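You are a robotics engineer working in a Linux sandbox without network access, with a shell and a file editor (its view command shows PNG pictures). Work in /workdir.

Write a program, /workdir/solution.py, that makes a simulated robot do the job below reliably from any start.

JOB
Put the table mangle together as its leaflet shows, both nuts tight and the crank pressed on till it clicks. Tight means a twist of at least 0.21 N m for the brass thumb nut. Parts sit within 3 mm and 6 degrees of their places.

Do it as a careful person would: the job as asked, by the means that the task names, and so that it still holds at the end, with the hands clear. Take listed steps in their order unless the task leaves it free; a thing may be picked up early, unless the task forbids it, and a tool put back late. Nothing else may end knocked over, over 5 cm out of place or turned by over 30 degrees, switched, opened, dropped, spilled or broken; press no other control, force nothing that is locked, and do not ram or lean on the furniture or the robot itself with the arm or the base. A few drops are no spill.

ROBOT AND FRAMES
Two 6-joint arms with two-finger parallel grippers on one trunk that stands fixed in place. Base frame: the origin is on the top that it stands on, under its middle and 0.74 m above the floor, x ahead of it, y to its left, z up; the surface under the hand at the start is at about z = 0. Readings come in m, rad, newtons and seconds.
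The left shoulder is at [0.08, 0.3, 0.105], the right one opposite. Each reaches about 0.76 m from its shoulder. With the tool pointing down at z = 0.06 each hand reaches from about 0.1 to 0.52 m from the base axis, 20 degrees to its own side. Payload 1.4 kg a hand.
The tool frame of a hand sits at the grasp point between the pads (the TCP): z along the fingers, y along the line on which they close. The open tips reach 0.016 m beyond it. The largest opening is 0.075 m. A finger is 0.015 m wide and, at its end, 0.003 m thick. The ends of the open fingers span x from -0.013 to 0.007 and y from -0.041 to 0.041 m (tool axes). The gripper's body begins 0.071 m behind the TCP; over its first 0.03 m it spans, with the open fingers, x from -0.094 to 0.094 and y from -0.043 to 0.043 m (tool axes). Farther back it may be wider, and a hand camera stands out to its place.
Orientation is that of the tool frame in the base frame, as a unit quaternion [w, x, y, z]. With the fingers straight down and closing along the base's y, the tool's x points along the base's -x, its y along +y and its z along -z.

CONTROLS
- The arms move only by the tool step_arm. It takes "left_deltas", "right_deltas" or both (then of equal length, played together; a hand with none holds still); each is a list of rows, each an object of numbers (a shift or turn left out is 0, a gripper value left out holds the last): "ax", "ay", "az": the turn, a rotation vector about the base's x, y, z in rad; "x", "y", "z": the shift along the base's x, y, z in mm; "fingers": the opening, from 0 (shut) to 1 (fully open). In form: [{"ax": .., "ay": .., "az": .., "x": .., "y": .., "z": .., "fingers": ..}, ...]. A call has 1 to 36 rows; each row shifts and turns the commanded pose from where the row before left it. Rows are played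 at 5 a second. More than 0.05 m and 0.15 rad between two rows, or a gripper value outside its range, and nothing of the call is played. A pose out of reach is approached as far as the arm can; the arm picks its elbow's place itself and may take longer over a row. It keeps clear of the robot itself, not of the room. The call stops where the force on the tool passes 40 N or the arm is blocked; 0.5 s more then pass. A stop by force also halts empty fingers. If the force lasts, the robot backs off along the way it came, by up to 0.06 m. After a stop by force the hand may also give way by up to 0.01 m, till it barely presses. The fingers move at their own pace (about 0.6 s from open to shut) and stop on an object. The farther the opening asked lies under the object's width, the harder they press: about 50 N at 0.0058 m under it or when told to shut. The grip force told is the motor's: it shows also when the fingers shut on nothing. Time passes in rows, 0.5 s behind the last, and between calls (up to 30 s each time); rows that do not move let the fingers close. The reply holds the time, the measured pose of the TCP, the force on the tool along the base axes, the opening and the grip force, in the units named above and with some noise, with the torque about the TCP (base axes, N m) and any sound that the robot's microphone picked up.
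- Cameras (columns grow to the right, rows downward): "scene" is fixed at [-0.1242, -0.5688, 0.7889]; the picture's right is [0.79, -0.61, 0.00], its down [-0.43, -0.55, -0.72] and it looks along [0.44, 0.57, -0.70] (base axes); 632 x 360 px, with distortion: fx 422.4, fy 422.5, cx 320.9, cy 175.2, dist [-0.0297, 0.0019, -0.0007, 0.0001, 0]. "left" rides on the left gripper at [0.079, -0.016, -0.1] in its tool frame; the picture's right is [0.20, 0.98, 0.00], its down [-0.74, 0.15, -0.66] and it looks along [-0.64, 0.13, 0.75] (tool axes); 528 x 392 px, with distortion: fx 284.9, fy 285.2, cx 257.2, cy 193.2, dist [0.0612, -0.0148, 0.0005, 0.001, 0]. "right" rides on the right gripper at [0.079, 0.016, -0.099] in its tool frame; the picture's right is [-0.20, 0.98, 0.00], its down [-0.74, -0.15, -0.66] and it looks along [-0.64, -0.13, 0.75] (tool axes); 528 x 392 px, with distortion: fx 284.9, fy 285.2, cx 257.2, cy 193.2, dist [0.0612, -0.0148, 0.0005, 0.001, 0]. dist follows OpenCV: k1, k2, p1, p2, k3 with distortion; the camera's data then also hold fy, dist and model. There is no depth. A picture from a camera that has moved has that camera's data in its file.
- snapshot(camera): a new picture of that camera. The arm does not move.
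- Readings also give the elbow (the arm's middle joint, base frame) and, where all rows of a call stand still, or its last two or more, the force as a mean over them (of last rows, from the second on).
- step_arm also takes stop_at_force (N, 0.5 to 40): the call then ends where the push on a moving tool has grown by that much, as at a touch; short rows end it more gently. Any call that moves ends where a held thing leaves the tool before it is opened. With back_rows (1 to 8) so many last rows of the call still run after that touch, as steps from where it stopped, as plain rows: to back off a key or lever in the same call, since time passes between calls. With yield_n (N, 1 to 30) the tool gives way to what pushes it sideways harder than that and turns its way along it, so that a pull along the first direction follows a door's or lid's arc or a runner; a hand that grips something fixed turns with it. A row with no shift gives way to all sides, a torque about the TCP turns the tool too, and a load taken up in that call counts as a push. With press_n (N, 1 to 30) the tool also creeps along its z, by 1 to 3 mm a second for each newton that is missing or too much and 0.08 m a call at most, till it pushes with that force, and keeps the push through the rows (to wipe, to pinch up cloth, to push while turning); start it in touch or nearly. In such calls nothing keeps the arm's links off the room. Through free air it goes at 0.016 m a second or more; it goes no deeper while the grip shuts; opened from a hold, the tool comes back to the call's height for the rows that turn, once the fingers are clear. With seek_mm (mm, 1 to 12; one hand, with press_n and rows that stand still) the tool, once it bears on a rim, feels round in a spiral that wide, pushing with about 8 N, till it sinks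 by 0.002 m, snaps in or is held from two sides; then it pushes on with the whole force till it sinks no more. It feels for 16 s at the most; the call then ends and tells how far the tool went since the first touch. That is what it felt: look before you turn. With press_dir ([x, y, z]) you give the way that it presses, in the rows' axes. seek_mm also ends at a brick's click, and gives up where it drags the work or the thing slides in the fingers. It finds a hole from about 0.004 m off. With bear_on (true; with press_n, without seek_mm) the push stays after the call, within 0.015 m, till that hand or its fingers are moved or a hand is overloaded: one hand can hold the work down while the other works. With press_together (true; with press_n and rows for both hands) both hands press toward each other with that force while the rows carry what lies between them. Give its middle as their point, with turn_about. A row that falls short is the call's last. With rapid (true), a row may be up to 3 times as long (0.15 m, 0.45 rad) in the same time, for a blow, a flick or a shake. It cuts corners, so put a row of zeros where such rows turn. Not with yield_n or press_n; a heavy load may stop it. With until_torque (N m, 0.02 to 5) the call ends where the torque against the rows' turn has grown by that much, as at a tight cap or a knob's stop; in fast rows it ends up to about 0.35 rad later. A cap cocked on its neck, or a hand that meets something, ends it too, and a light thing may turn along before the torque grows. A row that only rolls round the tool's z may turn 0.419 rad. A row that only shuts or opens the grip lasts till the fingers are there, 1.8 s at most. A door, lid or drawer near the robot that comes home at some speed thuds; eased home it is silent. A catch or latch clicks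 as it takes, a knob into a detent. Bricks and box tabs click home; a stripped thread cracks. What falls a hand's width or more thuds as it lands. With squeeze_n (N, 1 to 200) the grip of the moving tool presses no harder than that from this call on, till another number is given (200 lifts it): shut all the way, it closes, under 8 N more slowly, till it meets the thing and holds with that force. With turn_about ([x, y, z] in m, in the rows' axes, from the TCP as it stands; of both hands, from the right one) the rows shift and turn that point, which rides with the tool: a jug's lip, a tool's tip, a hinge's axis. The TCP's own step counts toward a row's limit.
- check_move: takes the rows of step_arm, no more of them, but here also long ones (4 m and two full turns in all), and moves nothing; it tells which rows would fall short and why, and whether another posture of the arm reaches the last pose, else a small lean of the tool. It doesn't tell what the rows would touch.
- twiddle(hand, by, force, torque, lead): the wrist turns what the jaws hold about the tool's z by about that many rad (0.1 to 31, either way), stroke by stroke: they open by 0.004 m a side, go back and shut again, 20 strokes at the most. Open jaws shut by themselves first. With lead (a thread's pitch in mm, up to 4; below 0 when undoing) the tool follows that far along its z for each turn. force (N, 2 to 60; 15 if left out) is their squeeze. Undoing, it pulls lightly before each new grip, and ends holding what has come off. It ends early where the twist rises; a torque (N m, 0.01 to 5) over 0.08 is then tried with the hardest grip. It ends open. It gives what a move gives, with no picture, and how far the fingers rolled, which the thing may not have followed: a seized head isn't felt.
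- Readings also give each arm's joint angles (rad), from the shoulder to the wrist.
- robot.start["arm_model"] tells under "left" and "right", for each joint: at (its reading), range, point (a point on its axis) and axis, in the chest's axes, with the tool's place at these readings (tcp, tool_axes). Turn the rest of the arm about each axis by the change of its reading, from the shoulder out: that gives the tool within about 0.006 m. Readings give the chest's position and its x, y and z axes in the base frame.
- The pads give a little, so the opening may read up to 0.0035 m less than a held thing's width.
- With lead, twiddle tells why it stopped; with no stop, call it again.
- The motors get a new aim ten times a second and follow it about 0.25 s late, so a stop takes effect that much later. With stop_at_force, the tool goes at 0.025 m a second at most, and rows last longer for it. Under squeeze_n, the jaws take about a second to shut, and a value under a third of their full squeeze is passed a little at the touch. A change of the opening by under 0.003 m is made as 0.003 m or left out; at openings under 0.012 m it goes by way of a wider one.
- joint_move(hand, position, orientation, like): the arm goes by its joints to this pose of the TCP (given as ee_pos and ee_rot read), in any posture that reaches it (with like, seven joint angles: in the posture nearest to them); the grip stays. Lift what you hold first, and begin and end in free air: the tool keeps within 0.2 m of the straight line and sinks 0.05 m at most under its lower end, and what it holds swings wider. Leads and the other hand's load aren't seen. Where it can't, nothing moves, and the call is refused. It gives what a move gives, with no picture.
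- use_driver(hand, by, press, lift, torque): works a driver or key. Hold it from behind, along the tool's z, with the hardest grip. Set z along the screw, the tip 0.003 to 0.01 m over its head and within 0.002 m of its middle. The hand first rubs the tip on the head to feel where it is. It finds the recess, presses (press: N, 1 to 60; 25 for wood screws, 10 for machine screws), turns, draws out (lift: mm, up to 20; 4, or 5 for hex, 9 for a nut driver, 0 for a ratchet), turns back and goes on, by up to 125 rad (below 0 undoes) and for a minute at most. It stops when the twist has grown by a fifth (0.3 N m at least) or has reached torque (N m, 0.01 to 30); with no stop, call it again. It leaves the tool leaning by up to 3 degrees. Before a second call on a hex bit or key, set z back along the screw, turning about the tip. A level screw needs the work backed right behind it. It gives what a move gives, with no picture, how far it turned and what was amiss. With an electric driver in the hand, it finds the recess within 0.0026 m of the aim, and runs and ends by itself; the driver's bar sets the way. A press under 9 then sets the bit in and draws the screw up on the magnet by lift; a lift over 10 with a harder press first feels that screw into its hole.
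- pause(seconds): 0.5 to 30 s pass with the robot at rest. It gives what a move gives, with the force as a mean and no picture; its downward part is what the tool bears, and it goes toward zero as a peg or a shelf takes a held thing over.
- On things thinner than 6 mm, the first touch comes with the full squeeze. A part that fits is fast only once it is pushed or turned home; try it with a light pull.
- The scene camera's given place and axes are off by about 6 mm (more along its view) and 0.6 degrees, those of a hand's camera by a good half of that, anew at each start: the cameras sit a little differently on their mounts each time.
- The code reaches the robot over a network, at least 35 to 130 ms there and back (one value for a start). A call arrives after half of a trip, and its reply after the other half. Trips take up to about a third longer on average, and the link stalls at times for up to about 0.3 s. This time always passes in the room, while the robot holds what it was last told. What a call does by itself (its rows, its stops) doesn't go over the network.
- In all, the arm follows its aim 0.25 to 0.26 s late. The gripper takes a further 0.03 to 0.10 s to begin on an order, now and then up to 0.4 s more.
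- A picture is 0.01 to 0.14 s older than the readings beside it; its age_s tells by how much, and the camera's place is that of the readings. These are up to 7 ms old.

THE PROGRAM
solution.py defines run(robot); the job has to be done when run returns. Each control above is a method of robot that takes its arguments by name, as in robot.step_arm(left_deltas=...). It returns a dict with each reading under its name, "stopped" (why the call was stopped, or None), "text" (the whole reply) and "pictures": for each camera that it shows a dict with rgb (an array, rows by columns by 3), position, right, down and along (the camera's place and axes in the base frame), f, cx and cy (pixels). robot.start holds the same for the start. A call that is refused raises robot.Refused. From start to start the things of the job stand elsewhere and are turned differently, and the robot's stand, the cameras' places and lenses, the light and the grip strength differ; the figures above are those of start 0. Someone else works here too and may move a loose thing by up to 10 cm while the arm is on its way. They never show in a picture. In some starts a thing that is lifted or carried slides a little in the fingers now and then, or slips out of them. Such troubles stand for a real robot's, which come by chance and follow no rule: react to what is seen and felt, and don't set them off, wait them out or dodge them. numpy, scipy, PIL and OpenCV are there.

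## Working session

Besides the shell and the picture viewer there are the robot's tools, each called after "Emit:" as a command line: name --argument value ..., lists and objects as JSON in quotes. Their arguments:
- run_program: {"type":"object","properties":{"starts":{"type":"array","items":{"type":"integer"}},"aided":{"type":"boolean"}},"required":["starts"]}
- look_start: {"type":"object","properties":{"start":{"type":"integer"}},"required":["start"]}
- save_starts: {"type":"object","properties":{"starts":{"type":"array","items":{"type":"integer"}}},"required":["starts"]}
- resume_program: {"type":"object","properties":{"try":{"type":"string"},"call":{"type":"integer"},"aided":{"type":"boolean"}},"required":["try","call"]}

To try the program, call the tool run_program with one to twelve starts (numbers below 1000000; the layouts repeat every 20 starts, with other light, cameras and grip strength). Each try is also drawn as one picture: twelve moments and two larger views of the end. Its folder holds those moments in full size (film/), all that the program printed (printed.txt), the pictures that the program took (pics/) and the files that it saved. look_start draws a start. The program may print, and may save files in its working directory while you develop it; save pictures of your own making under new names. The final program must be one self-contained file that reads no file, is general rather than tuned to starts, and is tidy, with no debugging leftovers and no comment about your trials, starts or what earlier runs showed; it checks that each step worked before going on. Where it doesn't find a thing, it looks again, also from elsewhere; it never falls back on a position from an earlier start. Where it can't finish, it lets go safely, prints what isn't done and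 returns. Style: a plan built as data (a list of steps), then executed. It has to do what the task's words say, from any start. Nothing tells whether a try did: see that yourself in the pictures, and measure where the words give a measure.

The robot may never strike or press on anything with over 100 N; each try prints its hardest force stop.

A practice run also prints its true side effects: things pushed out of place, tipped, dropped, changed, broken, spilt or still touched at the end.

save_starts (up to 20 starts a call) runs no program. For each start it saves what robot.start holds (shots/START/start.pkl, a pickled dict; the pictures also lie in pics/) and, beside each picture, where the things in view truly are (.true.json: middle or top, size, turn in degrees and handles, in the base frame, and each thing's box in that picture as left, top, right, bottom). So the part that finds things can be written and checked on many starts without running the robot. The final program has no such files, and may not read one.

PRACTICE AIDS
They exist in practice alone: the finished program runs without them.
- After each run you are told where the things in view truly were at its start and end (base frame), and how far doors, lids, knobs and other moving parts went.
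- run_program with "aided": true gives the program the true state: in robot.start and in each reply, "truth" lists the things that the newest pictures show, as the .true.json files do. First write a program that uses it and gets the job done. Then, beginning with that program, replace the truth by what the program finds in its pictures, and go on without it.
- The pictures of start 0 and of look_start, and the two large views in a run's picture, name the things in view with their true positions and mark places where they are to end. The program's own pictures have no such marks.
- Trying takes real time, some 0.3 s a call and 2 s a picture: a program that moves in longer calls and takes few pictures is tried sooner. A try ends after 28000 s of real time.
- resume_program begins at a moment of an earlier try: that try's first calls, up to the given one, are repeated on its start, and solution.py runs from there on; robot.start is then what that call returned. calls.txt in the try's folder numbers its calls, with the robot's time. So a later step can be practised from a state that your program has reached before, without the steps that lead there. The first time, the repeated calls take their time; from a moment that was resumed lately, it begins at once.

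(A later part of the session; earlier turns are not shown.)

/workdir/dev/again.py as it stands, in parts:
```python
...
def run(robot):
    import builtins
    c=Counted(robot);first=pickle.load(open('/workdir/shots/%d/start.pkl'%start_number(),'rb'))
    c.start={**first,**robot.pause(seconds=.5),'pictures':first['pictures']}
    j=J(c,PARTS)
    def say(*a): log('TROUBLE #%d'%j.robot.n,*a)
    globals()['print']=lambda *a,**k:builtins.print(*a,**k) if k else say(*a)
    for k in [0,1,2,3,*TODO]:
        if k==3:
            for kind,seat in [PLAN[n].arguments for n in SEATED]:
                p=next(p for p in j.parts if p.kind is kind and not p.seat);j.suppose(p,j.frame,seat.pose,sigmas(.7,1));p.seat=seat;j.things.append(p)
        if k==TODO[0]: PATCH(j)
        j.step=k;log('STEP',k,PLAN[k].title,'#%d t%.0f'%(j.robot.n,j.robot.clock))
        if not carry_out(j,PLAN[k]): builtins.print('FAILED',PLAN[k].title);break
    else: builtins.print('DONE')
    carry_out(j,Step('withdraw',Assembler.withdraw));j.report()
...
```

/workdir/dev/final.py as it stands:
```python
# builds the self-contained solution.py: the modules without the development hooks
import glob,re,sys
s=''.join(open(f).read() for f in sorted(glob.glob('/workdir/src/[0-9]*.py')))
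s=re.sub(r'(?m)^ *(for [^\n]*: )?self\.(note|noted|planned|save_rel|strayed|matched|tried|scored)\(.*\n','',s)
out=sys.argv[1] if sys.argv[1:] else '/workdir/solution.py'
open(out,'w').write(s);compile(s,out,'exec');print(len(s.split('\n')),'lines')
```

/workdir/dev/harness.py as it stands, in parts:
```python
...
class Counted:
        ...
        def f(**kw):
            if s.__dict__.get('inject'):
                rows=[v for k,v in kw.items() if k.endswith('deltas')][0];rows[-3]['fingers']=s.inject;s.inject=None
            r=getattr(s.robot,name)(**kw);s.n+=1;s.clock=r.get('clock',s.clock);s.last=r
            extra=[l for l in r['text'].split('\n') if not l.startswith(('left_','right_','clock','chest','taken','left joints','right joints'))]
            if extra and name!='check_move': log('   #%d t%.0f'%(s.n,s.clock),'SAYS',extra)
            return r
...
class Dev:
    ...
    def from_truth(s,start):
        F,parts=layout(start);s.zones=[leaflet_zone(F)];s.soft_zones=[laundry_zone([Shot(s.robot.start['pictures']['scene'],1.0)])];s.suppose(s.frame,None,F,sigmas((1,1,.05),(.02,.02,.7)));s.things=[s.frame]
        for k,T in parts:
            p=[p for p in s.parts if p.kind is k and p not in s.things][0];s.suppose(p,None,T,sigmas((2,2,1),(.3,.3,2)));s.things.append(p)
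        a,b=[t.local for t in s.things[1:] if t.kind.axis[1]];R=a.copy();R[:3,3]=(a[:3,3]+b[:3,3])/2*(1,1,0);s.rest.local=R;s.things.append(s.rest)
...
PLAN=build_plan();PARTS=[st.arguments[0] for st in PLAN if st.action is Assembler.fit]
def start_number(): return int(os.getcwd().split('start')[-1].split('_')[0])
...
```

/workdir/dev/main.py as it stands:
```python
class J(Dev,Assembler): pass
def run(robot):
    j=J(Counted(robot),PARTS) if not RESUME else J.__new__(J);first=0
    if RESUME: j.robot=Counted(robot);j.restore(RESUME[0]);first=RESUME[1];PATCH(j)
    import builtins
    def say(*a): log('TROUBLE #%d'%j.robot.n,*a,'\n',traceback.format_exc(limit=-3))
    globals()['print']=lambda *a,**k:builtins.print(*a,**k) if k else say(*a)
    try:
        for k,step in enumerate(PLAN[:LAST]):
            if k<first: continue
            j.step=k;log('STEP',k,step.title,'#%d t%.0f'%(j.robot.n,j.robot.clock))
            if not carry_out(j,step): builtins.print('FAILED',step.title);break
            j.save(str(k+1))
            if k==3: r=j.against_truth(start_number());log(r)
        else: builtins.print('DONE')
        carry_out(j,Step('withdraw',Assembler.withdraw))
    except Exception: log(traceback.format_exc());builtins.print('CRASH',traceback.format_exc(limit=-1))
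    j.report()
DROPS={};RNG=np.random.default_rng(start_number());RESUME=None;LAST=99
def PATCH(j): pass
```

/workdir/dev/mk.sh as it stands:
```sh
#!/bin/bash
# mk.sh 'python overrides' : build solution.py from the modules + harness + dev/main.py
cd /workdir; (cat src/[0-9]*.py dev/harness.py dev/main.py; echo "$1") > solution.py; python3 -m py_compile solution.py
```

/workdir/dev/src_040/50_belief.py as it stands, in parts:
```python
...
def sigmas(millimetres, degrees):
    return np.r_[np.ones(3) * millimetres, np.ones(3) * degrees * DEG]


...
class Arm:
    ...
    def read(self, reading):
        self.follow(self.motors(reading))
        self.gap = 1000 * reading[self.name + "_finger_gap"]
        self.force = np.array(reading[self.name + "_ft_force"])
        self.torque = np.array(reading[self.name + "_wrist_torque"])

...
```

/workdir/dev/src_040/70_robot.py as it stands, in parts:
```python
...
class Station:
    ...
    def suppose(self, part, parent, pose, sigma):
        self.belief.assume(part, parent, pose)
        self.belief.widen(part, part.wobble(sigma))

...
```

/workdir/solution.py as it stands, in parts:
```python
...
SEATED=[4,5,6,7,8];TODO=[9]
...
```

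```bash
cd /workdir && cat dev/truth.py | cut -c1-200 | head -20; python3 - <<'E'
s=open('dev/again.py').read()
a=s.index("    for k in [0,1,2,3");b=s.index("        j.step=k")
s=s[:a]+'''    for k in [0,2,*TODO]:
        if k==2:
            j.from_truth(start_number())
            for kind,seat in [PLAN[n].arguments for n in SEATED]:
                p=next(p for p in j.parts if p.kind is kind and not p.seat);j.suppose(p,j.frame,seat.pose,sigmas(.7,1));p.seat=seat
        if k==TODO[0]: PATCH(j)
'''+s[b:]
open('dev/again.py','w').write(s)
E
dev/mk.sh "$(cat dev/again.py)
ATTEMPTS=7;SEATED=[4,5,6,7,8];TODO=[9]
def PATCH(j): fallen(j,BLOCKS,(388,-295,10))"
```

```text
NAMES={'bronze bearing':BEARINGS,'pressure block':BLOCKS,'coil spring':SPRINGS,'brass thumb nut':NUTS,'wooden roller':WOOD_ROLLERS,'rubber roller':RUBBER_ROLLERS,'top beam':BEAMS,'feed board':BOARDS,'
def true_pose(t):
    x,y,z=np.array(t['centre'])*1e3;a=t['yaw']*DEG;n=t['name'];z0=t['foot_top_z'][0]*1e3
    if n=='wooden roller': return shift(x,y,z)@turn(Z,a)
    if n=='rubber roller': return shift(x,y,z)@turn(Z,a)@shift(0,11,0)
    if n=='mangle crank': return shift(x,y,z)@turn(Z,a+DEG)@shift(-31,38,0)
    if n=='feed board': return shift(x,y,z0)@turn(Z,a-90*DEG)
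    return shift(x,y,z0)@turn(Z,a+90*DEG)
def layout(s):
    T={}
    for f in glob.glob(f'/workdir/shots/{s%20}/pics/*.true.json'):
        for t in json.load(open(f))['things']: T[t['name'],tuple(t['centre'])]=t
    T=list(T.values())
    return true_pose([t for t in T if t['name']=='mangle frame'][0]),[(NAMES[t['name']],true_pose(t)) for t in T if t['name'] in NAMES]
```

Emit:
resume_program --try "040_start601" --call 326

```text
start 601: the program ran to its end; ended at 964 s after 173 calls; force stops 0; side effects: none; picture: runs/043_start601/film.png
truly, at the start (base frame, m): mangle frame middle [0.453, -0.021, 0.091], turned -90.0 degrees; bronze bearing middle [0.248, -0.354, 0.016], turned -90.0 degrees; pressure block middle [0.306, -0.354, 0.023], turned -90.0 degrees; coil spring middle [0.36, -0.354, 0.017], turned -90.0 degrees; bronze bearing middle [0.223, -0.489, 0.012], turned -123.0 degrees; pressure block middle [0.306, -0.426, 0.023], turned -90.0 degrees; coil spring middle [0.36, -0.426, 0.017], turned -90.0 degrees; wooden roller middle [0.219, -0.065, 0.032], turned 14.0 degrees; rubber roller middle [0.295, -0.057, 0.032], turned 14.0 degrees; feed board middle [0.362, 0.282, 0.015], turned -3.0 degrees; feed board middle [0.357, 0.202, 0.015], turned -3.0 degrees; top beam middle [0.367, 0.373, 0.02], turned -3.0 degrees; brass thumb nut middle [0.412, -0.354, 0.012], turned -90.0 degrees; brass thumb nut middle [0.412, -0.426, 0.012], turned -90.0 degrees; mangle crank middle [0.48, -0.39, 0.015], turned -1.0 degrees; long parts tray middle [0.362, 0.292, 0.006], turned -93.0 degrees
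truly, at the end (base frame, m): mangle frame middle [0.453, -0.021, 0.091], turned -90.0 degrees; pressure block middle [0.453, 0.103, 0.121], turned -90.0 degrees; coil spring middle [0.357, -0.355, 0.017], turned -91.0 degrees; pressure block middle [0.452, -0.145, 0.121], turned -90.0 degrees; coil spring middle [0.355, -0.426, 0.017], turned -91.0 degrees; wooden roller middle [0.453, -0.022, 0.058], turned 0.0 degrees; rubber roller middle [0.454, -0.033, 0.102], turned 0.0 degrees; feed board middle [0.362, 0.282, 0.015], turned -3.0 degrees; feed board middle [0.357, 0.202, 0.015], turned -3.0 degrees; top beam middle [0.367, 0.373, 0.02], turned -3.0 degrees; brass thumb nut middle [0.408, -0.355, 0.012], turned -91.0 degrees; brass thumb nut middle [0.407, -0.427, 0.012], turned -91.0 degrees; mangle crank middle [0.476, -0.392, 0.015], turned -2.0 degrees
DONE
```

```bash
cd /workdir && grep "STEP\|TROUBLE\|PLAN\|NUDGE\|squeeze\|PUT" runs/043_start601/log.txt | cut -c1-150; sed -n '1428,1613p' runs/039_start610/log.txt | grep "AGREED\|fingers\|play" | cut -c1-110 | head; grep "REL seat" runs/039_start610/log.txt | head -3; cat dev/toss.py | head -30
```

```text
STEP 0 fold the arms back #0 t0
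STEP 2 take the measure of the arms #14 t578
STEP 9 fit the left pressure block #40 t652
  PLAN 1.0 R [] w15 pick 7/0.31 seat 82/0.33
      fingers #68 r to 0: 17.4 {'squeeze_n': 25.0} 23.8 
TROUBLE #69 fit the left pressure block: the fingers did not close on the pressure block as they should
  PLAN 2.2 RR [(260, -123, 19)] w15 pick 14/0.72 seat 75/0.40
      fingers #95 r to 0: 17.4 {'squeeze_n': 25.0} 24.3 
TROUBLE #96 fit the left pressure block: the fingers did not close on the pressure block as they should
  PLAN 3.7 R~R [(186, -304, 13)] w15 pick 13/0.12 seat 67/0.48
      fingers #118 r to 0: 14.4 {'squeeze_n': 25.0} 22.0 
  PLAN 1.6 R~R [(186, -304, 13)] w15 pick held seat 67/0.48
  PUT pressure block [ 186.8 -304.5   13.5] [ 17.7  88.7 -17.7] lean 2
TROUBLE #127 fit the left pressure block: there is something under the pressure block
  PLAN 2.0 R~R [(164, -346, 13)] w15 pick held seat 60/0.29
  PUT pressure block [ 164.5 -346.8   13.5] [ 52.4  78.5 -52.4] lean 1
  PLAN 1.0 R [] w15 pick 30/0.24 seat 60/0.29
      fingers #145 r to 0: 14.0 {'squeeze_n': 25.0} 25.2 
  PLAN 0.6 R [] w15 pick held seat 58/0.23
      fingers #250 r to 0: 0.0 {} 42.8 
    self.play(arm, joint_path(arm, arm.joints, route, 1.0 if load is None else 0.6))
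  File "solution.py", line 3015, in play
    log('  INJECTED',arm.load.name,short(arm.load.placed()));s.set_fingers(arm,0);raise Dropped('injected')
      fingers #251 r to 33: 33.1 {} 0.1 
      play #252 r 18 off [ 1.   0.1 -0.3] dq [ 0.14  0.36 -0.45  0.18  0.14 -0.32] push [-1  1  1 -1 -1  1] c 
      fingers #253 r to 75: 75.1 {} 0.0 
      play #255 r 13 off [-1.7 -2.  -0.5] dq [-0.28 -0.53  0.95 -0.4  -0.18  0.18] push [ 1  1 -1  1  1  1] c 
      play #256 r 1 off [-0.1 -0.8 -0.2] dq [-0.07 -0.09  0.19 -0.14  0.06 -0.05] push [ 1  1 -1  1  1 -1] c [
      play #259 r 37 off [-0.4 -0.3  0.1] dq [ 0.02  0.03 -0.16  0.27  0.13  0.24] push [-1 -1  1 -1 -1 -1] c 
  REL seat True bearing [  -0.1 -124.1   34.7] [-0.1  0.1  0.2]
class J(Dev,Assembler):
    drops=0
    def find_top(s,part):
        super().find_top(part);log('   TOP',part.name,short(part.placed()),upname(part.placed()))
        if part.kind is NUTS:
            s.drops+=1;DROPS[s.step]=float(part.placed()[2,2]>0.9 and s.drops<3 and not part.in_the_open and DROPS[s.step]>0)
    def confirm(s,part,seen):
        s.drops=0;super().confirm(part,seen)
        taken={h:[] for h in SIDE};p=s.close_look(part,taken,lambda w:-2*np.abs(w[:,2]-0.4)+2*np.abs(w@s.frame.placed()[:3,1])*(part.kind is BEARINGS))[0]
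        pickle.dump(part.placed(),open('scans/%d_side.pkl'%p.shot.n,'wb'));log('   SEATED',[p.shot.n],part.name)
    def locate(s,part):
        super().locate(part)
        if part.upset and part.kind is BLOCKS:
            taken={h:[] for h in SIDE};pose=part.placed();ns=[]
            for k in range(2):
                p=s.close_look(part,taken,lambda w:2*np.minimum(np.abs(w@pose[:3,1]),0.8)+np.minimum(w[:,2],0.4))[0];ns.append(p.shot.n);pickle.dump(pose,open('scans/%d_side.pkl'%p.shot.n,'wb'))
            log('   SIDE',ns,part.name,short(pose))
    def toss(s,kind,n,times,seat):
        part=[p for p in s.parts if p.kind is kind][n]
        for k in range(times):
            try:
                DROPS[s.step]=1
                hold=s.bring(part,seat);s.make_room(hold.arm);s.travel(hold.arm,hold.arm.solve(s.seating(hold,seat,seat.hover)));s.set_aside(hold.arm)
            except MISHAPS as t: print('toss',t);s.recover(isinstance(t,Dropped))
        DROPS[s.step]=0
        with suppress(*MISHAPS):
            if s.holder(part): s.set_aside(part.parent)
            s.locate(part)
        s.errand=None
PLAN[4:]=[*PLAN[4:6],*PLAN[13:15],Step('toss',J.toss,(BLOCKS,0,2,block_seat(-1))),Step('toss',J.toss,(BLOCKS,1,2,block_seat(1)))]
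```

```bash
cd /workdir && dev/mk.sh "$(cat dev/again.py)
ATTEMPTS=5;SEATED=list(range(4,14));TODO=[14,15,16,17,18,19,20]"
```

```text
(no output)
```

Emit:
resume_program --try "040_start601" --call 672

```text
start 601: the program ran to its end; ended at 1777 s after 202 calls; force stops 0; side effects: mangle nut0 on the floor; picture: runs/044_start601/film.png
truly, at the start (base frame, m): mangle frame middle [0.453, -0.021, 0.091], turned -90.0 degrees; bronze bearing middle [0.248, -0.354, 0.016], turned -90.0 degrees; pressure block middle [0.306, -0.354, 0.023], turned -90.0 degrees; coil spring middle [0.36, -0.354, 0.017], turned -90.0 degrees; bronze bearing middle [0.223, -0.489, 0.012], turned -123.0 degrees; pressure block middle [0.306, -0.426, 0.023], turned -90.0 degrees; coil spring middle [0.36, -0.426, 0.017], turned -90.0 degrees; wooden roller middle [0.219, -0.065, 0.032], turned 14.0 degrees; rubber roller middle [0.295, -0.057, 0.032], turned 14.0 degrees; feed board middle [0.362, 0.282, 0.015], turned -3.0 degrees; feed board middle [0.357, 0.202, 0.015], turned -3.0 degrees; top beam middle [0.367, 0.373, 0.02], turned -3.0 degrees; brass thumb nut middle [0.412, -0.354, 0.012], turned -90.0 degrees; brass thumb nut middle [0.412, -0.426, 0.012], turned -90.0 degrees; mangle crank middle [0.48, -0.39, 0.015], turned -1.0 degrees; long parts tray middle [0.362, 0.292, 0.006], turned -93.0 degrees
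truly, at the end (base frame, m): mangle frame middle [0.453, -0.021, 0.091], turned -90.0 degrees; pressure block middle [0.453, 0.103, 0.121], turned 90.0 degrees; coil spring middle [0.451, 0.103, 0.141], turned -171.0 degrees; pressure block middle [0.452, -0.145, 0.121], turned -90.0 degrees; wooden roller middle [0.452, -0.022, 0.058], turned 0.0 degrees; rubber roller middle [0.454, -0.033, 0.102], turned 0.0 degrees; feed board middle [0.362, 0.282, 0.015], turned -3.0 degrees; feed board middle [0.357, 0.202, 0.015], turned -3.0 degrees; top beam middle [0.446, -0.021, 0.171], turned -93.0 degrees; brass thumb nut middle [0.431, 0.103, 0.179], turned -30.0 degrees
FAILED tighten the right nut
```

```bash
cd /workdir && grep "STEP\|TROUBLE\|PLAN\|NUDGE\|squeeze\|PUT\|SAYS\|SIGHT.*(" runs/044_start601/log.txt | cut -c1-170 | head -40; head -20 runs/044_start601/log.txt | cut -c1-200; ls runs/044_start601/film
```

```text
STEP 0 fold the arms back #0 t0
STEP 2 take the measure of the arms #16 t1337
STEP 14 fit the left nut #41 t1400
TROUBLE #85 fit the left nut: the nut is not to be found
   SIGHT #87 5.5s [('nut', '1.27', (515, -419, 2))]
  PLAN 0.8 R [] w28 pick 45/1.00 seat 45/0.26
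      fingers #109 r to 0: 26.8 {'squeeze_n': 25.0} 23.2 
  PLAN 0.4 R [] w28 pick held seat 45/0.26
STEP 15 tighten the right nut #134 t1640
      fingers #145 r to 0: 5.6 {'squeeze_n': 12.0} 10.5 
TROUBLE #145 tighten the right nut: the fingers did not close on the nut as they should
      fingers #158 r to 0: 5.6 {'squeeze_n': 12.0} 11.3 
TROUBLE #158 tighten the right nut: the fingers did not close on the nut as they should
      fingers #170 r to 0: 5.6 {'squeeze_n': 12.0} 10.7 
TROUBLE #170 tighten the right nut: the fingers did not close on the nut as they should
      fingers #183 r to 0: 5.6 {'squeeze_n': 12.0} 11.2 
TROUBLE #183 tighten the right nut: the fingers did not close on the nut as they should
      fingers #196 r to 0: 5.6 {'squeeze_n': 12.0} 11.8 
TROUBLE #196 tighten the right nut: the fingers did not close on the nut as they should
STEP 0 fold the arms back #0 t0
      play #2 l 36 off [ 2.2 -1.9  0. ] dq [-2.89 -0.12  0.15 -0.09 -2.52 -0.56] push [ 1 -1 -1  1  1 -1] c [ 0.33  0.04 -0.02  0.02 -0.03 -0.12] w [0.16 0.32 0.2  0.27 0.24 0.23] F [ 0.1  0.6 -0.9] W
      fingers #3 l to 25: 24.8 {} 0.0 
    #4 l left sup 0.73 n 174 fit [ 7.2  2.5 -7.7] [ 0.5 -0.1 -0.3]
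      fingers #5 l to 50: 49.8 {} 0.0 
    #6 l left sup 0.77 n 174 fit [-0.3  0.1  0.3] [0.3 0.  0.1]
      fingers #7 l to 75: 74.8 {} 0.2 
    #8 l left sup 0.76 n 172 fit [-0.4  0.1  0.6] [ 0.2  0.  -0. ]
      play #9 r 21 off [ 2.   1.2 -3. ] dq [ 0.32 -0.44  1.08 -0.31 -0.4   0.11] push [-1 -1  1  1 -1 -1] c [-0.24  0.05 -0.32 -0.09  0.26 -0.05] w [0.16 0.32 0.18 0.26 0.21 0.22] F [ 1.1  1.6 -1.3] W
      fingers #10 r to 25: 25.4 {} 0.0 
    #11 r right sup 0.72 n 192 fit [ 4.2 -3.2 -3.4] [ 0.1 -0.1  0.5]
      fingers #12 r to 50: 50.4 {} 0.0 
    #13 r right sup 0.76 n 170 fit [-0.2 -0.1 -0. ] [-0.1 -0.2 -0.2]
      fingers #14 r to 75: 75.0 {} 0.0 
    #15 r right sup 0.74 n 172 fit [-0.4 -0.1  0.4] [-0.1 -0.1 -0.1]
STEP 2 take the measure of the arms #16 t1337
      play #17 l 25 off [ 2.7  2.6 -0.1] dq [ 0.25 -0.04  0.05 -0.69 -0.5  -0.58] push [-1  1  1 -1  1  1] c [0.19 0.   0.06 0.24 0.27 0.06] w [0.2  0.31 0.22 0.19 0.26 0.27] F [0.8 0.7 2.6] W 0.00
      play #18 l 1 off [ 0.4  1.1 -0.8] dq [ 0.14  0.05  0.08 -0.11 -0.14 -0.12] push [-1  1 -1  1  1  1] c [ 0.18 -0.02  0.05  0.26  0.32  0.08] w [0.21 0.3  0.24 0.19 0.26 0.27] F [ 3.2 -0.5  1. ] W
    #19 l frame sup 0.67 n 636 fit [ 4.3  4.4 -1.6] [ 1.1 -1.4  0.6]
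      play #20 l 10 off [ 0.7 -0.5 -1.1] dq [-0.1   0.39 -0.14 -0.08 -0.09 -0.32] push [-1 -1  1 -1 -1  1] c [ 0.25 -0.19  0.11  0.23  0.31  0.17] w [0.21 0.37 0.24 0.2  0.28 0.28] F [2.8 1.1 0.4] W 0
00_563s.png
01_632s.png
02_705s.png
03_786s.png
04_898s.png
05_999s.png
06_1111s.png
07_1236s.png
08_1337s.png
09_1485s.png
10_1647s.png
11_1777s.png
```

View /workdir/runs/044_start601/film.png

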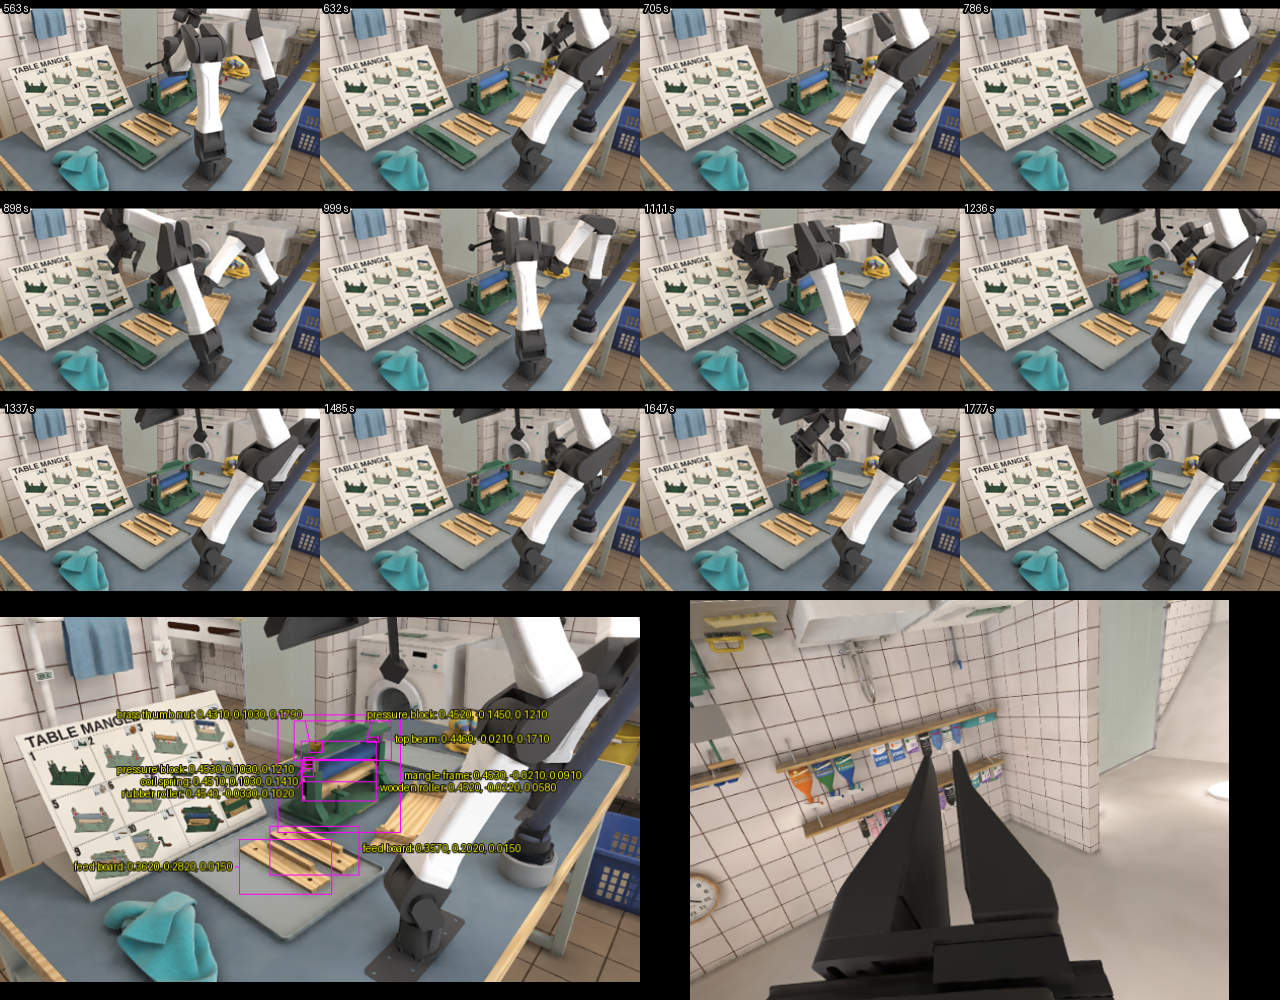

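```bash
cd /workdir && python3 - <<'E'
import cv2,numpy as np,glob,json
a=[cv2.resize(cv2.imread(f)[20:260,220:540],(528,392),interpolation=cv2.INTER_CUBIC) for f in ['runs/040_start601/film/'+[g.split('/')[-1] for g in glob.glob('runs/040_start601/film/*1236*')][0],'runs/044_start601/film/07_1236s.png','runs/044_start601/film/08_1337s.png']]
fs=sorted(glob.glob('runs/044_start601/pics/*.png'),key=lambda f:int(f.split('/')[-1].split('_')[0]));print([f.split('/')[-1] for f in fs[:8]],len(fs))
b=[cv2.resize(cv2.imread(f),(528,392)) for f in fs[:3]]
cv2.imwrite('/tmp/a.png',np.vstack([np.hstack(a),np.hstack(b)]))
E
sed -n 1825,1840p runs/040_start601/log.txt | cut -c1-120; head -3 runs/044_start601/calls.txt; sed -n 670,678p runs/044_start601/calls.txt
```

```text
['729_left.png', '734_left.png', '736_left.png', '738_left.png', '741_right.png', '743_right.png', '745_right.png', '746_scene.png'] 64
  #665 t1308 above right off [0.1 0.5 0.4] [ 0.1 -0.2  0.2] F [1.4 1.8 1.4] gap 26.8 W 0.27
      play #666 r 5 off [ 0.2 -0.3 -0.5] dq [ 0.   -0.22  0.48 -0.45  0.13  0.02] push [-1 -1  1 -1  1  1] c [ 0.05 -0.3
  #666 t1310 work right off [ 0.2 -0.3 -0.5] [-0.  -0.2 -0.1] F [-4.4 -2.  -4. ] gap 26.8 W 0.27
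    #667 r frame sup 0.00 n 4 fit [0. 0. 0.] [0. 0. 0.]
    #667 r nut sup 0.77 n 99 fit [ 1.7 -0.3  0.7] [-0.4 -0.1 -0. ]
    #668 l frame sup 0.72 n 153 fit [ 0.1  0.  -0.1] [-0.  -0.  -0.1]
    #668 l nut sup 0.67 n 82 fit [-0.2 -1.8  0.2] [0.3 0.6 0. ]
  REL in nut [  22.7 -124.2  174.9] [   0.2   -0.1 -165.1]
      fingers #669 r to 34: 33.8 {} 0.0 
      play #670 r 4 off [0.9 0.7 0.2] dq [-0.01 -0.04  0.11 -0.36 -0.1   0.13] push [-1  1 -1  1 -1  1] c [ 0.05 -0.34  
    #671 r frame sup 0.00 n 2 fit [0. 0. 0.] [0. 0. 0.]
    #671 r nut sup 0.66 n 120 fit [ 0.6 -0.1 -1. ] [ 0.2 -2.6  0. ]
    #672 l frame sup 0.72 n 149 fit [ 0.1 -0.  -0.1] [-0.  -0.  -0.1]
    #672 l nut sup 0.81 n 132 fit [-0.3  1.7 -0. ] [ 1.7  0.8 -0. ]
  REL seat True nut [  22.4 -124.2  170.8] [  -1.5   -1.4 -165.1]
STEP 14 fit the left nut #672 t1313
1 4.4 s step_arm
2 5.8 s step_arm
3 5.9 s snapshot
670 1313.7 s step_arm
671 1313.8 s snapshot
672 1314.0 s snapshot
673 1315.1 s pause
674 1322.5 s step_arm
675 1323.5 s step_arm
676 1324.9 s step_arm
677 1325.0 s snapshot
678 1326.3 s step_arm
```

View /tmp/a.png

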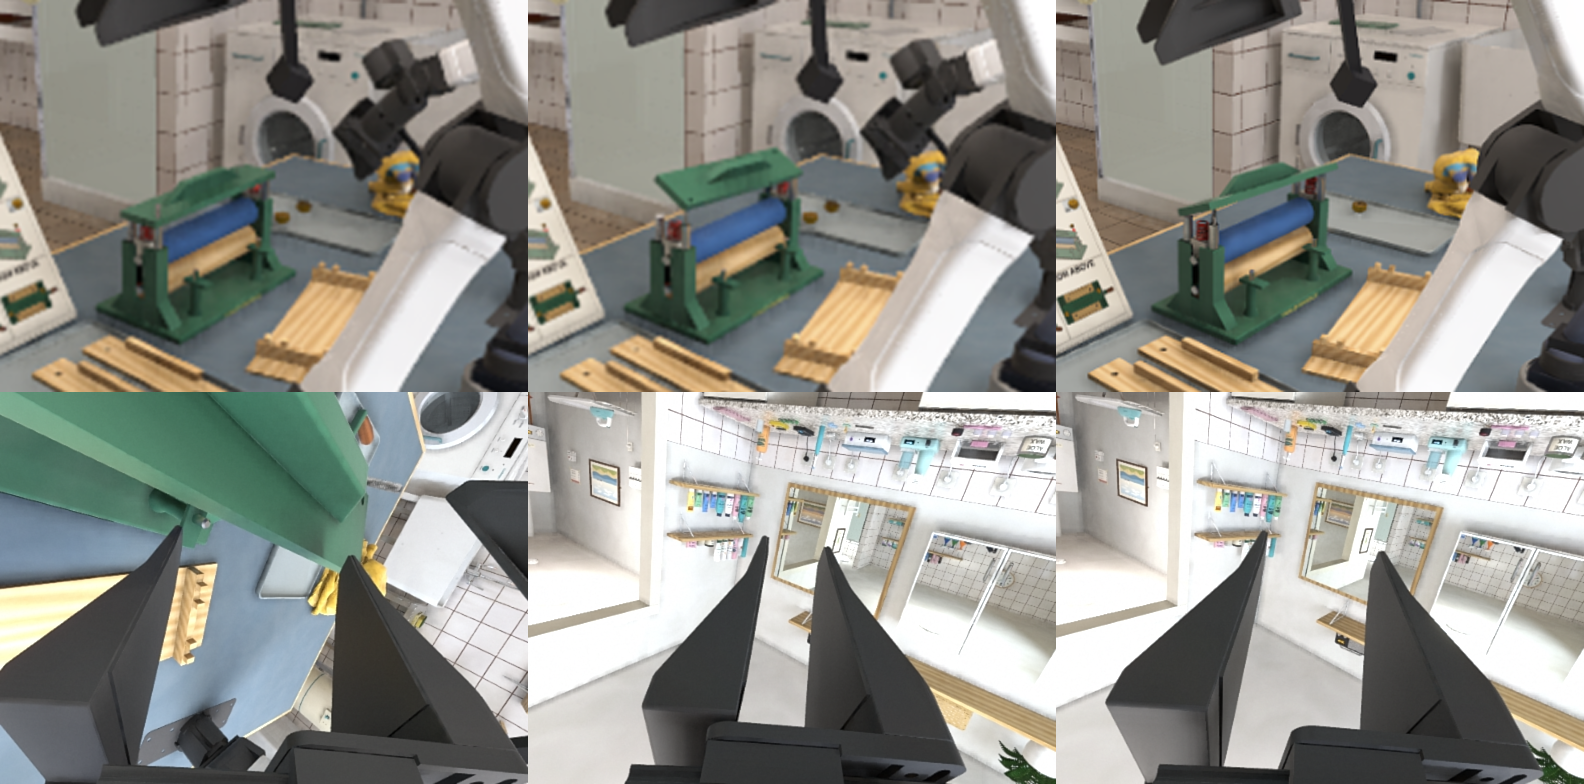

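```bash
cd /workdir && python3 dev/final.py && python3 dev/lint.py solution.py 120 v; cp solution.py dev/final_045.py; cp -r src dev/src_045; diff dev/final_034.py solution.py; grep -n "open(\|pickle\|truth\|import " solution.py; df -h /workdir | tail -1; free -m | head -2
```

```text
2991 lines
unread attributes []
undefined self. ['cells', 'xs', 'ys']
undefined names []
unread fields MixUp ['pivot', 'step']
unread fields Errand ['part', 'hand', 'index']
2991 lines; {110: 123, 120: 0, 125: 0, 130: 0}
390c390,391
< NUT = Solid([Rod(6 * Z, 16 * Z, 14, "brass"), Rod(0 * Z, 6 * Z, 7, "brass"), bore(16 * Z, Z, 3)], 1.5)
---
> NUT = Solid([Rod(6 * Z, 16 * Z, 14, "brass"), Rod(0 * Z, 6 * Z, 7, "brass"),
>              bore(16 * Z, Z, 3), bore(0 * Z, -Z, 3)], 1.5)
1018c1019
<     def rows(self, path, fingers, leads):
---
>     def rows(self, path, leads):
1027,1033c1028,1031
<             step = np.round((aim - self.aim)[:3, 3], 1)
<             spin = np.round(Rotation.from_matrix(aim[:3, :3] @ self.aim[:3, :3].T).as_rotvec(), 3)
<             self.aim[:3, 3] += step
<             self.aim[:3, :3] = turn(spin)[:3, :3] @ self.aim[:3, :3]
<             rows.append(dict(zip(("x", "y", "z", "ax", "ay", "az"), map(float, [*step, *spin]))))
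<             if fingers is not None:
<                 rows[-1]["fingers"] = float(np.clip(fingers / FULL_GAP, 0, 1))
---
>             distance, angle = apart(self.aim, aim)
>             held_back = not rows and (distance > 45 or angle > 0.14)
>             rows += [self.row(blend(self.aim, aim, share)) for share in (1 / 3, 1 / 2) if held_back]
>             rows.append(self.row(aim))
1035a1034,1041
>     def row(self, aim):
>         """The row that takes the robot's aim to a new one."""
>         step = np.round((aim - self.aim)[:3, 3], 1)
>         spin = np.round(Rotation.from_matrix(aim[:3, :3] @ self.aim[:3, :3].T).as_rotvec(), 3)
>         self.aim[:3, 3] += step
>         self.aim[:3, :3] = turn(spin)[:3, :3] @ self.aim[:3, :3]
>         return dict(zip(("x", "y", "z", "ax", "ay", "az"), map(float, [*step, *spin])))
> 
1322c1328,1329
<     pinches = [Pinch((0, 0, top), Y, 15), Pinch((0, 0, middle), Y, 15, 0.25, 6), Pinch((0, 0, middle), X, 27, 0.25, 6)]
---
>     pinches = [Pinch((0, 0, top), Y, 15), Pinch((0, 0, middle), Y, 15, 0.25, 6), Pinch((0, 0, middle), X, 27, 0.25, 6),
>                Pinch((0, 0, middle), Y, 15, 1.2, 11)]
1551a1559
> BROAD_VIEW = 160
1593c1601
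<     def play(self, arm, path, fingers=None, free=True, leads=0.0, **options):
---
>     def play(self, arm, path, free=True, leads=0.0, **options):
1599,1601c1607,1609
<         for first in range(0, len(path), 36):
<             piece, piece_leads = path[first:first + 36], np.broadcast_to(leads, path.shape)[first:first + 36]
<             rows = arm.rows(piece, fingers, piece_leads)
---
>         for first in range(0, len(path), 34):
>             piece, piece_leads = path[first:first + 34], np.broadcast_to(leads, path.shape)[first:first + 34]
>             rows = arm.rows(piece, piece_leads)
1699c1707
<         if body is not arm and fit.support < fair and fit.count >= FEW_EDGES:
---
>         if body is not arm and fit.support < fair and fit.count >= (BROAD_VIEW if body is self.frame else FEW_EDGES):
1745,1746c1753,1754
<     def view(self, arm, body, unlike=(), coming=(), overhead=False):
<         """Take the camera to where it learns most about a body, in a posture unlike the given ones."""
---
>     def view(self, arm, body, unlike=(), coming=(), aspect=None):
>         """Take the camera to where it learns most about a body, in a new posture; `aspect` rates the ways to it."""
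1755c1763
<             steepness = np.minimum(unit(eyes - middle)[:, 2], 0.8)
---
>             suits = aspect(unit(eyes - middle)) + shown.mean(1) if aspect else 0
1757c1765
<                     + 2 * shown.mean(1) + 6 * overhead * (steepness + shown.mean(1)))
---
>                     + 2 * shown.mean(1) + 6 * suits)
1794a1803,1808
> # Turned in steps about a pivot's y, these parts look much the same but for the edges within a telltale space.
> MixUp = namedtuple("MixUp", "pivot step telltale")
> MIX_UPS = {BEARINGS: MixUp(shift(z=12), 90, box((-7, 7), (-9, 9), (16, 23), "")),
>            BLOCKS: MixUp(shift(z=13.25), 90, box((-7, 7), (-9, 9), (-1, 39), "")),
>            NUTS: MixUp(shift(z=11), 180, Rod(-Z, 17 * Z, 8, ""))}
> 
1920a1935,1960
> def try_telltale(picture, kind, pose, leeway):
>     """The same with some leeway; added is the share found of the edges that tell which way up the part is."""
>     shot, camera, others = picture
>     fit = best_fit(shot, kind.solid, inverse(camera) @ pose, Part(kind).wobble(leeway), others, 0.7)
>     better = pose @ motion(fit.values)
>     edges = visible_edges(shot, kind.solid, inverse(camera) @ better, others)
>     if len(edges.points) < FEW_EDGES:
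>         return 0.0, pose
>     places, worth = pick_peaks(*edge_profiles(shot, edges, 5), np.zeros(len(edges.points)), 0.9)
>     hits = (worth * (np.abs(places) < 1.1))[MIX_UPS[kind].telltale.distance(edges.points) < 0]
>     return credit(picture, kind, better, fit) + hits.sum() / (len(hits) + 3), better
> 
> 
> def rate_ways_up(picture, kind, poses):
>     """How well a picture goes with each of a fallen part's poses; its small neighbours may have been pushed aside."""
>     picture = picture._replace(others=[(solid, pose) for solid, pose in picture.others if solid.extents.max() > 50])
>     rough = [try_telltale(picture, kind, pose, sigmas(6, 3)) for pose in poses]
>     best = np.argmax([worth for worth, _ in rough])
>     move = rough[best][1] @ inverse(poses[best])
>     return [try_telltale(picture, kind, move @ pose, sigmas(1.5, 2))[0] for pose in poses]
> 
> 
> def from_above(ways):
>     return np.minimum(ways[:, 2], 0.8)
> 
> 
2170,2171c2210,2211
<     def close_look(self, part, taken):
<         """A picture of a part from above, in a posture unlike those taken before; also the arm that took it."""
---
>     def close_look(self, part, taken, aspect=from_above):
>         """A picture of a part from close by, in a posture unlike those taken before; also the arm that took it."""
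2175c2215
<             if self.view(arm, part, taken[arm.name], overhead=True):
---
>             if self.view(arm, part, taken[arm.name], aspect=aspect):
2181a2222,2252
>     def find_top(self, part):
>         """Make sure from the side which way up a part lies, since it cannot be taken out of its seat again."""
>         kind, pose, taken = part.kind, part.placed(), {hand: [] for hand in SIDE}
>         pivot, step, _ = MIX_UPS[kind]
>         poses = [pose @ pivot @ turn(Y, angle * DEG) @ inverse(pivot) for angle in range(0, 360, step)]
> 
>         def from_the_side(ways):
>             if kind is NUTS:
>                 return -2 * np.abs(ways[:, 2] - 0.4)
>             return 2 * np.minimum(np.abs(ways @ pose[:3, 1]), 0.8) + np.minimum(ways[:, 2], 0.4)
> 
>         pictures, scores = [], np.zeros(len(poses))
>         for count in range(1, 5):
>             pictures.append(self.close_look(part, taken, from_the_side)[0])
>             scores += rate_ways_up(pictures[-1], kind, poses)
>             second, best = np.argsort(scores)[-2:]
>             if count > 1 and scores[best] > max((0.85 - 0.03 * self.attempt) * count, scores[second] + 0.4):
>                 if best:
>                     self.suppose(part, None, try_all_round(pictures, kind, poses[best])[1], sigmas(2.5, 3))
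>                 return
>         raise Trouble(f"it is not to be made out which way up the {part.name} lies")
> 
>     def check_others(self, part):
>         """Forget the loose parts that have left their places, for a missing part may lie just there."""
>         for other in self.parts:
>             loose = other is not part and other in self.things and other.parent is None
>             if loose and (other.kind.size < 100 or other.distance(part.middle) < 100):
>                 picture, arm = self.close_look(other, {hand: [] for hand in SIDE})
>                 if not self.measure(arm, picture.shot, other):
>                     self.miss(other)
> 
2212a2284
>         self.check_others(part)
2222a2295
> SNAG = Rod((0, -30, 13), (0, 30, 13), 2, "")
2248c2321
<         self.errand, self.uneven = None, []
---
>         self.errand, self.uneven, self.snags = None, [], []
2265a2339
>             self.mark_snag(arm, part)
2274a2349,2353
>     def mark_snag(self, arm, part):
>         """The fingertips have met something unknown beside a part, such as a tray's rim."""
>         if part.upset and part.kind.size < 100:
>             self.snags.append(SNAG.moved(arm.placed()))
> 
2278c2357,2359
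<         if not -4.5 < arm.gap - grasp.width < 2.5:
---
>         if not -4.5 < arm.gap - grasp.width < 1 + part.kind.size / 150:
>             if 0 < arm.gap - grasp.width < 6:
>                 self.mark_snag(arm, part)
2462a2544
>                 space.zones += self.snags if part.upset else []
2589a2672,2673
>                 if part.upset and part.kind in MIX_UPS:
>                     self.find_top(part)
9:import math
10:from collections import namedtuple
11:from contextlib import suppress
12:from dataclasses import dataclass
13:from functools import cached_property, lru_cache
14:from itertools import product
16:import cv2
17:import numpy as np
18:from scipy.sparse.csgraph import dijkstra
19:from scipy.spatial import ConvexHull, cKDTree
20:from scipy.spatial.distance import cdist
21:from scipy.spatial.transform import Rotation
/dev/vda        252G  8.2G   73G  11% /
               total        used        free      shared  buff/cache   available
Mem:            3984         400        3488          13         346        3584
```

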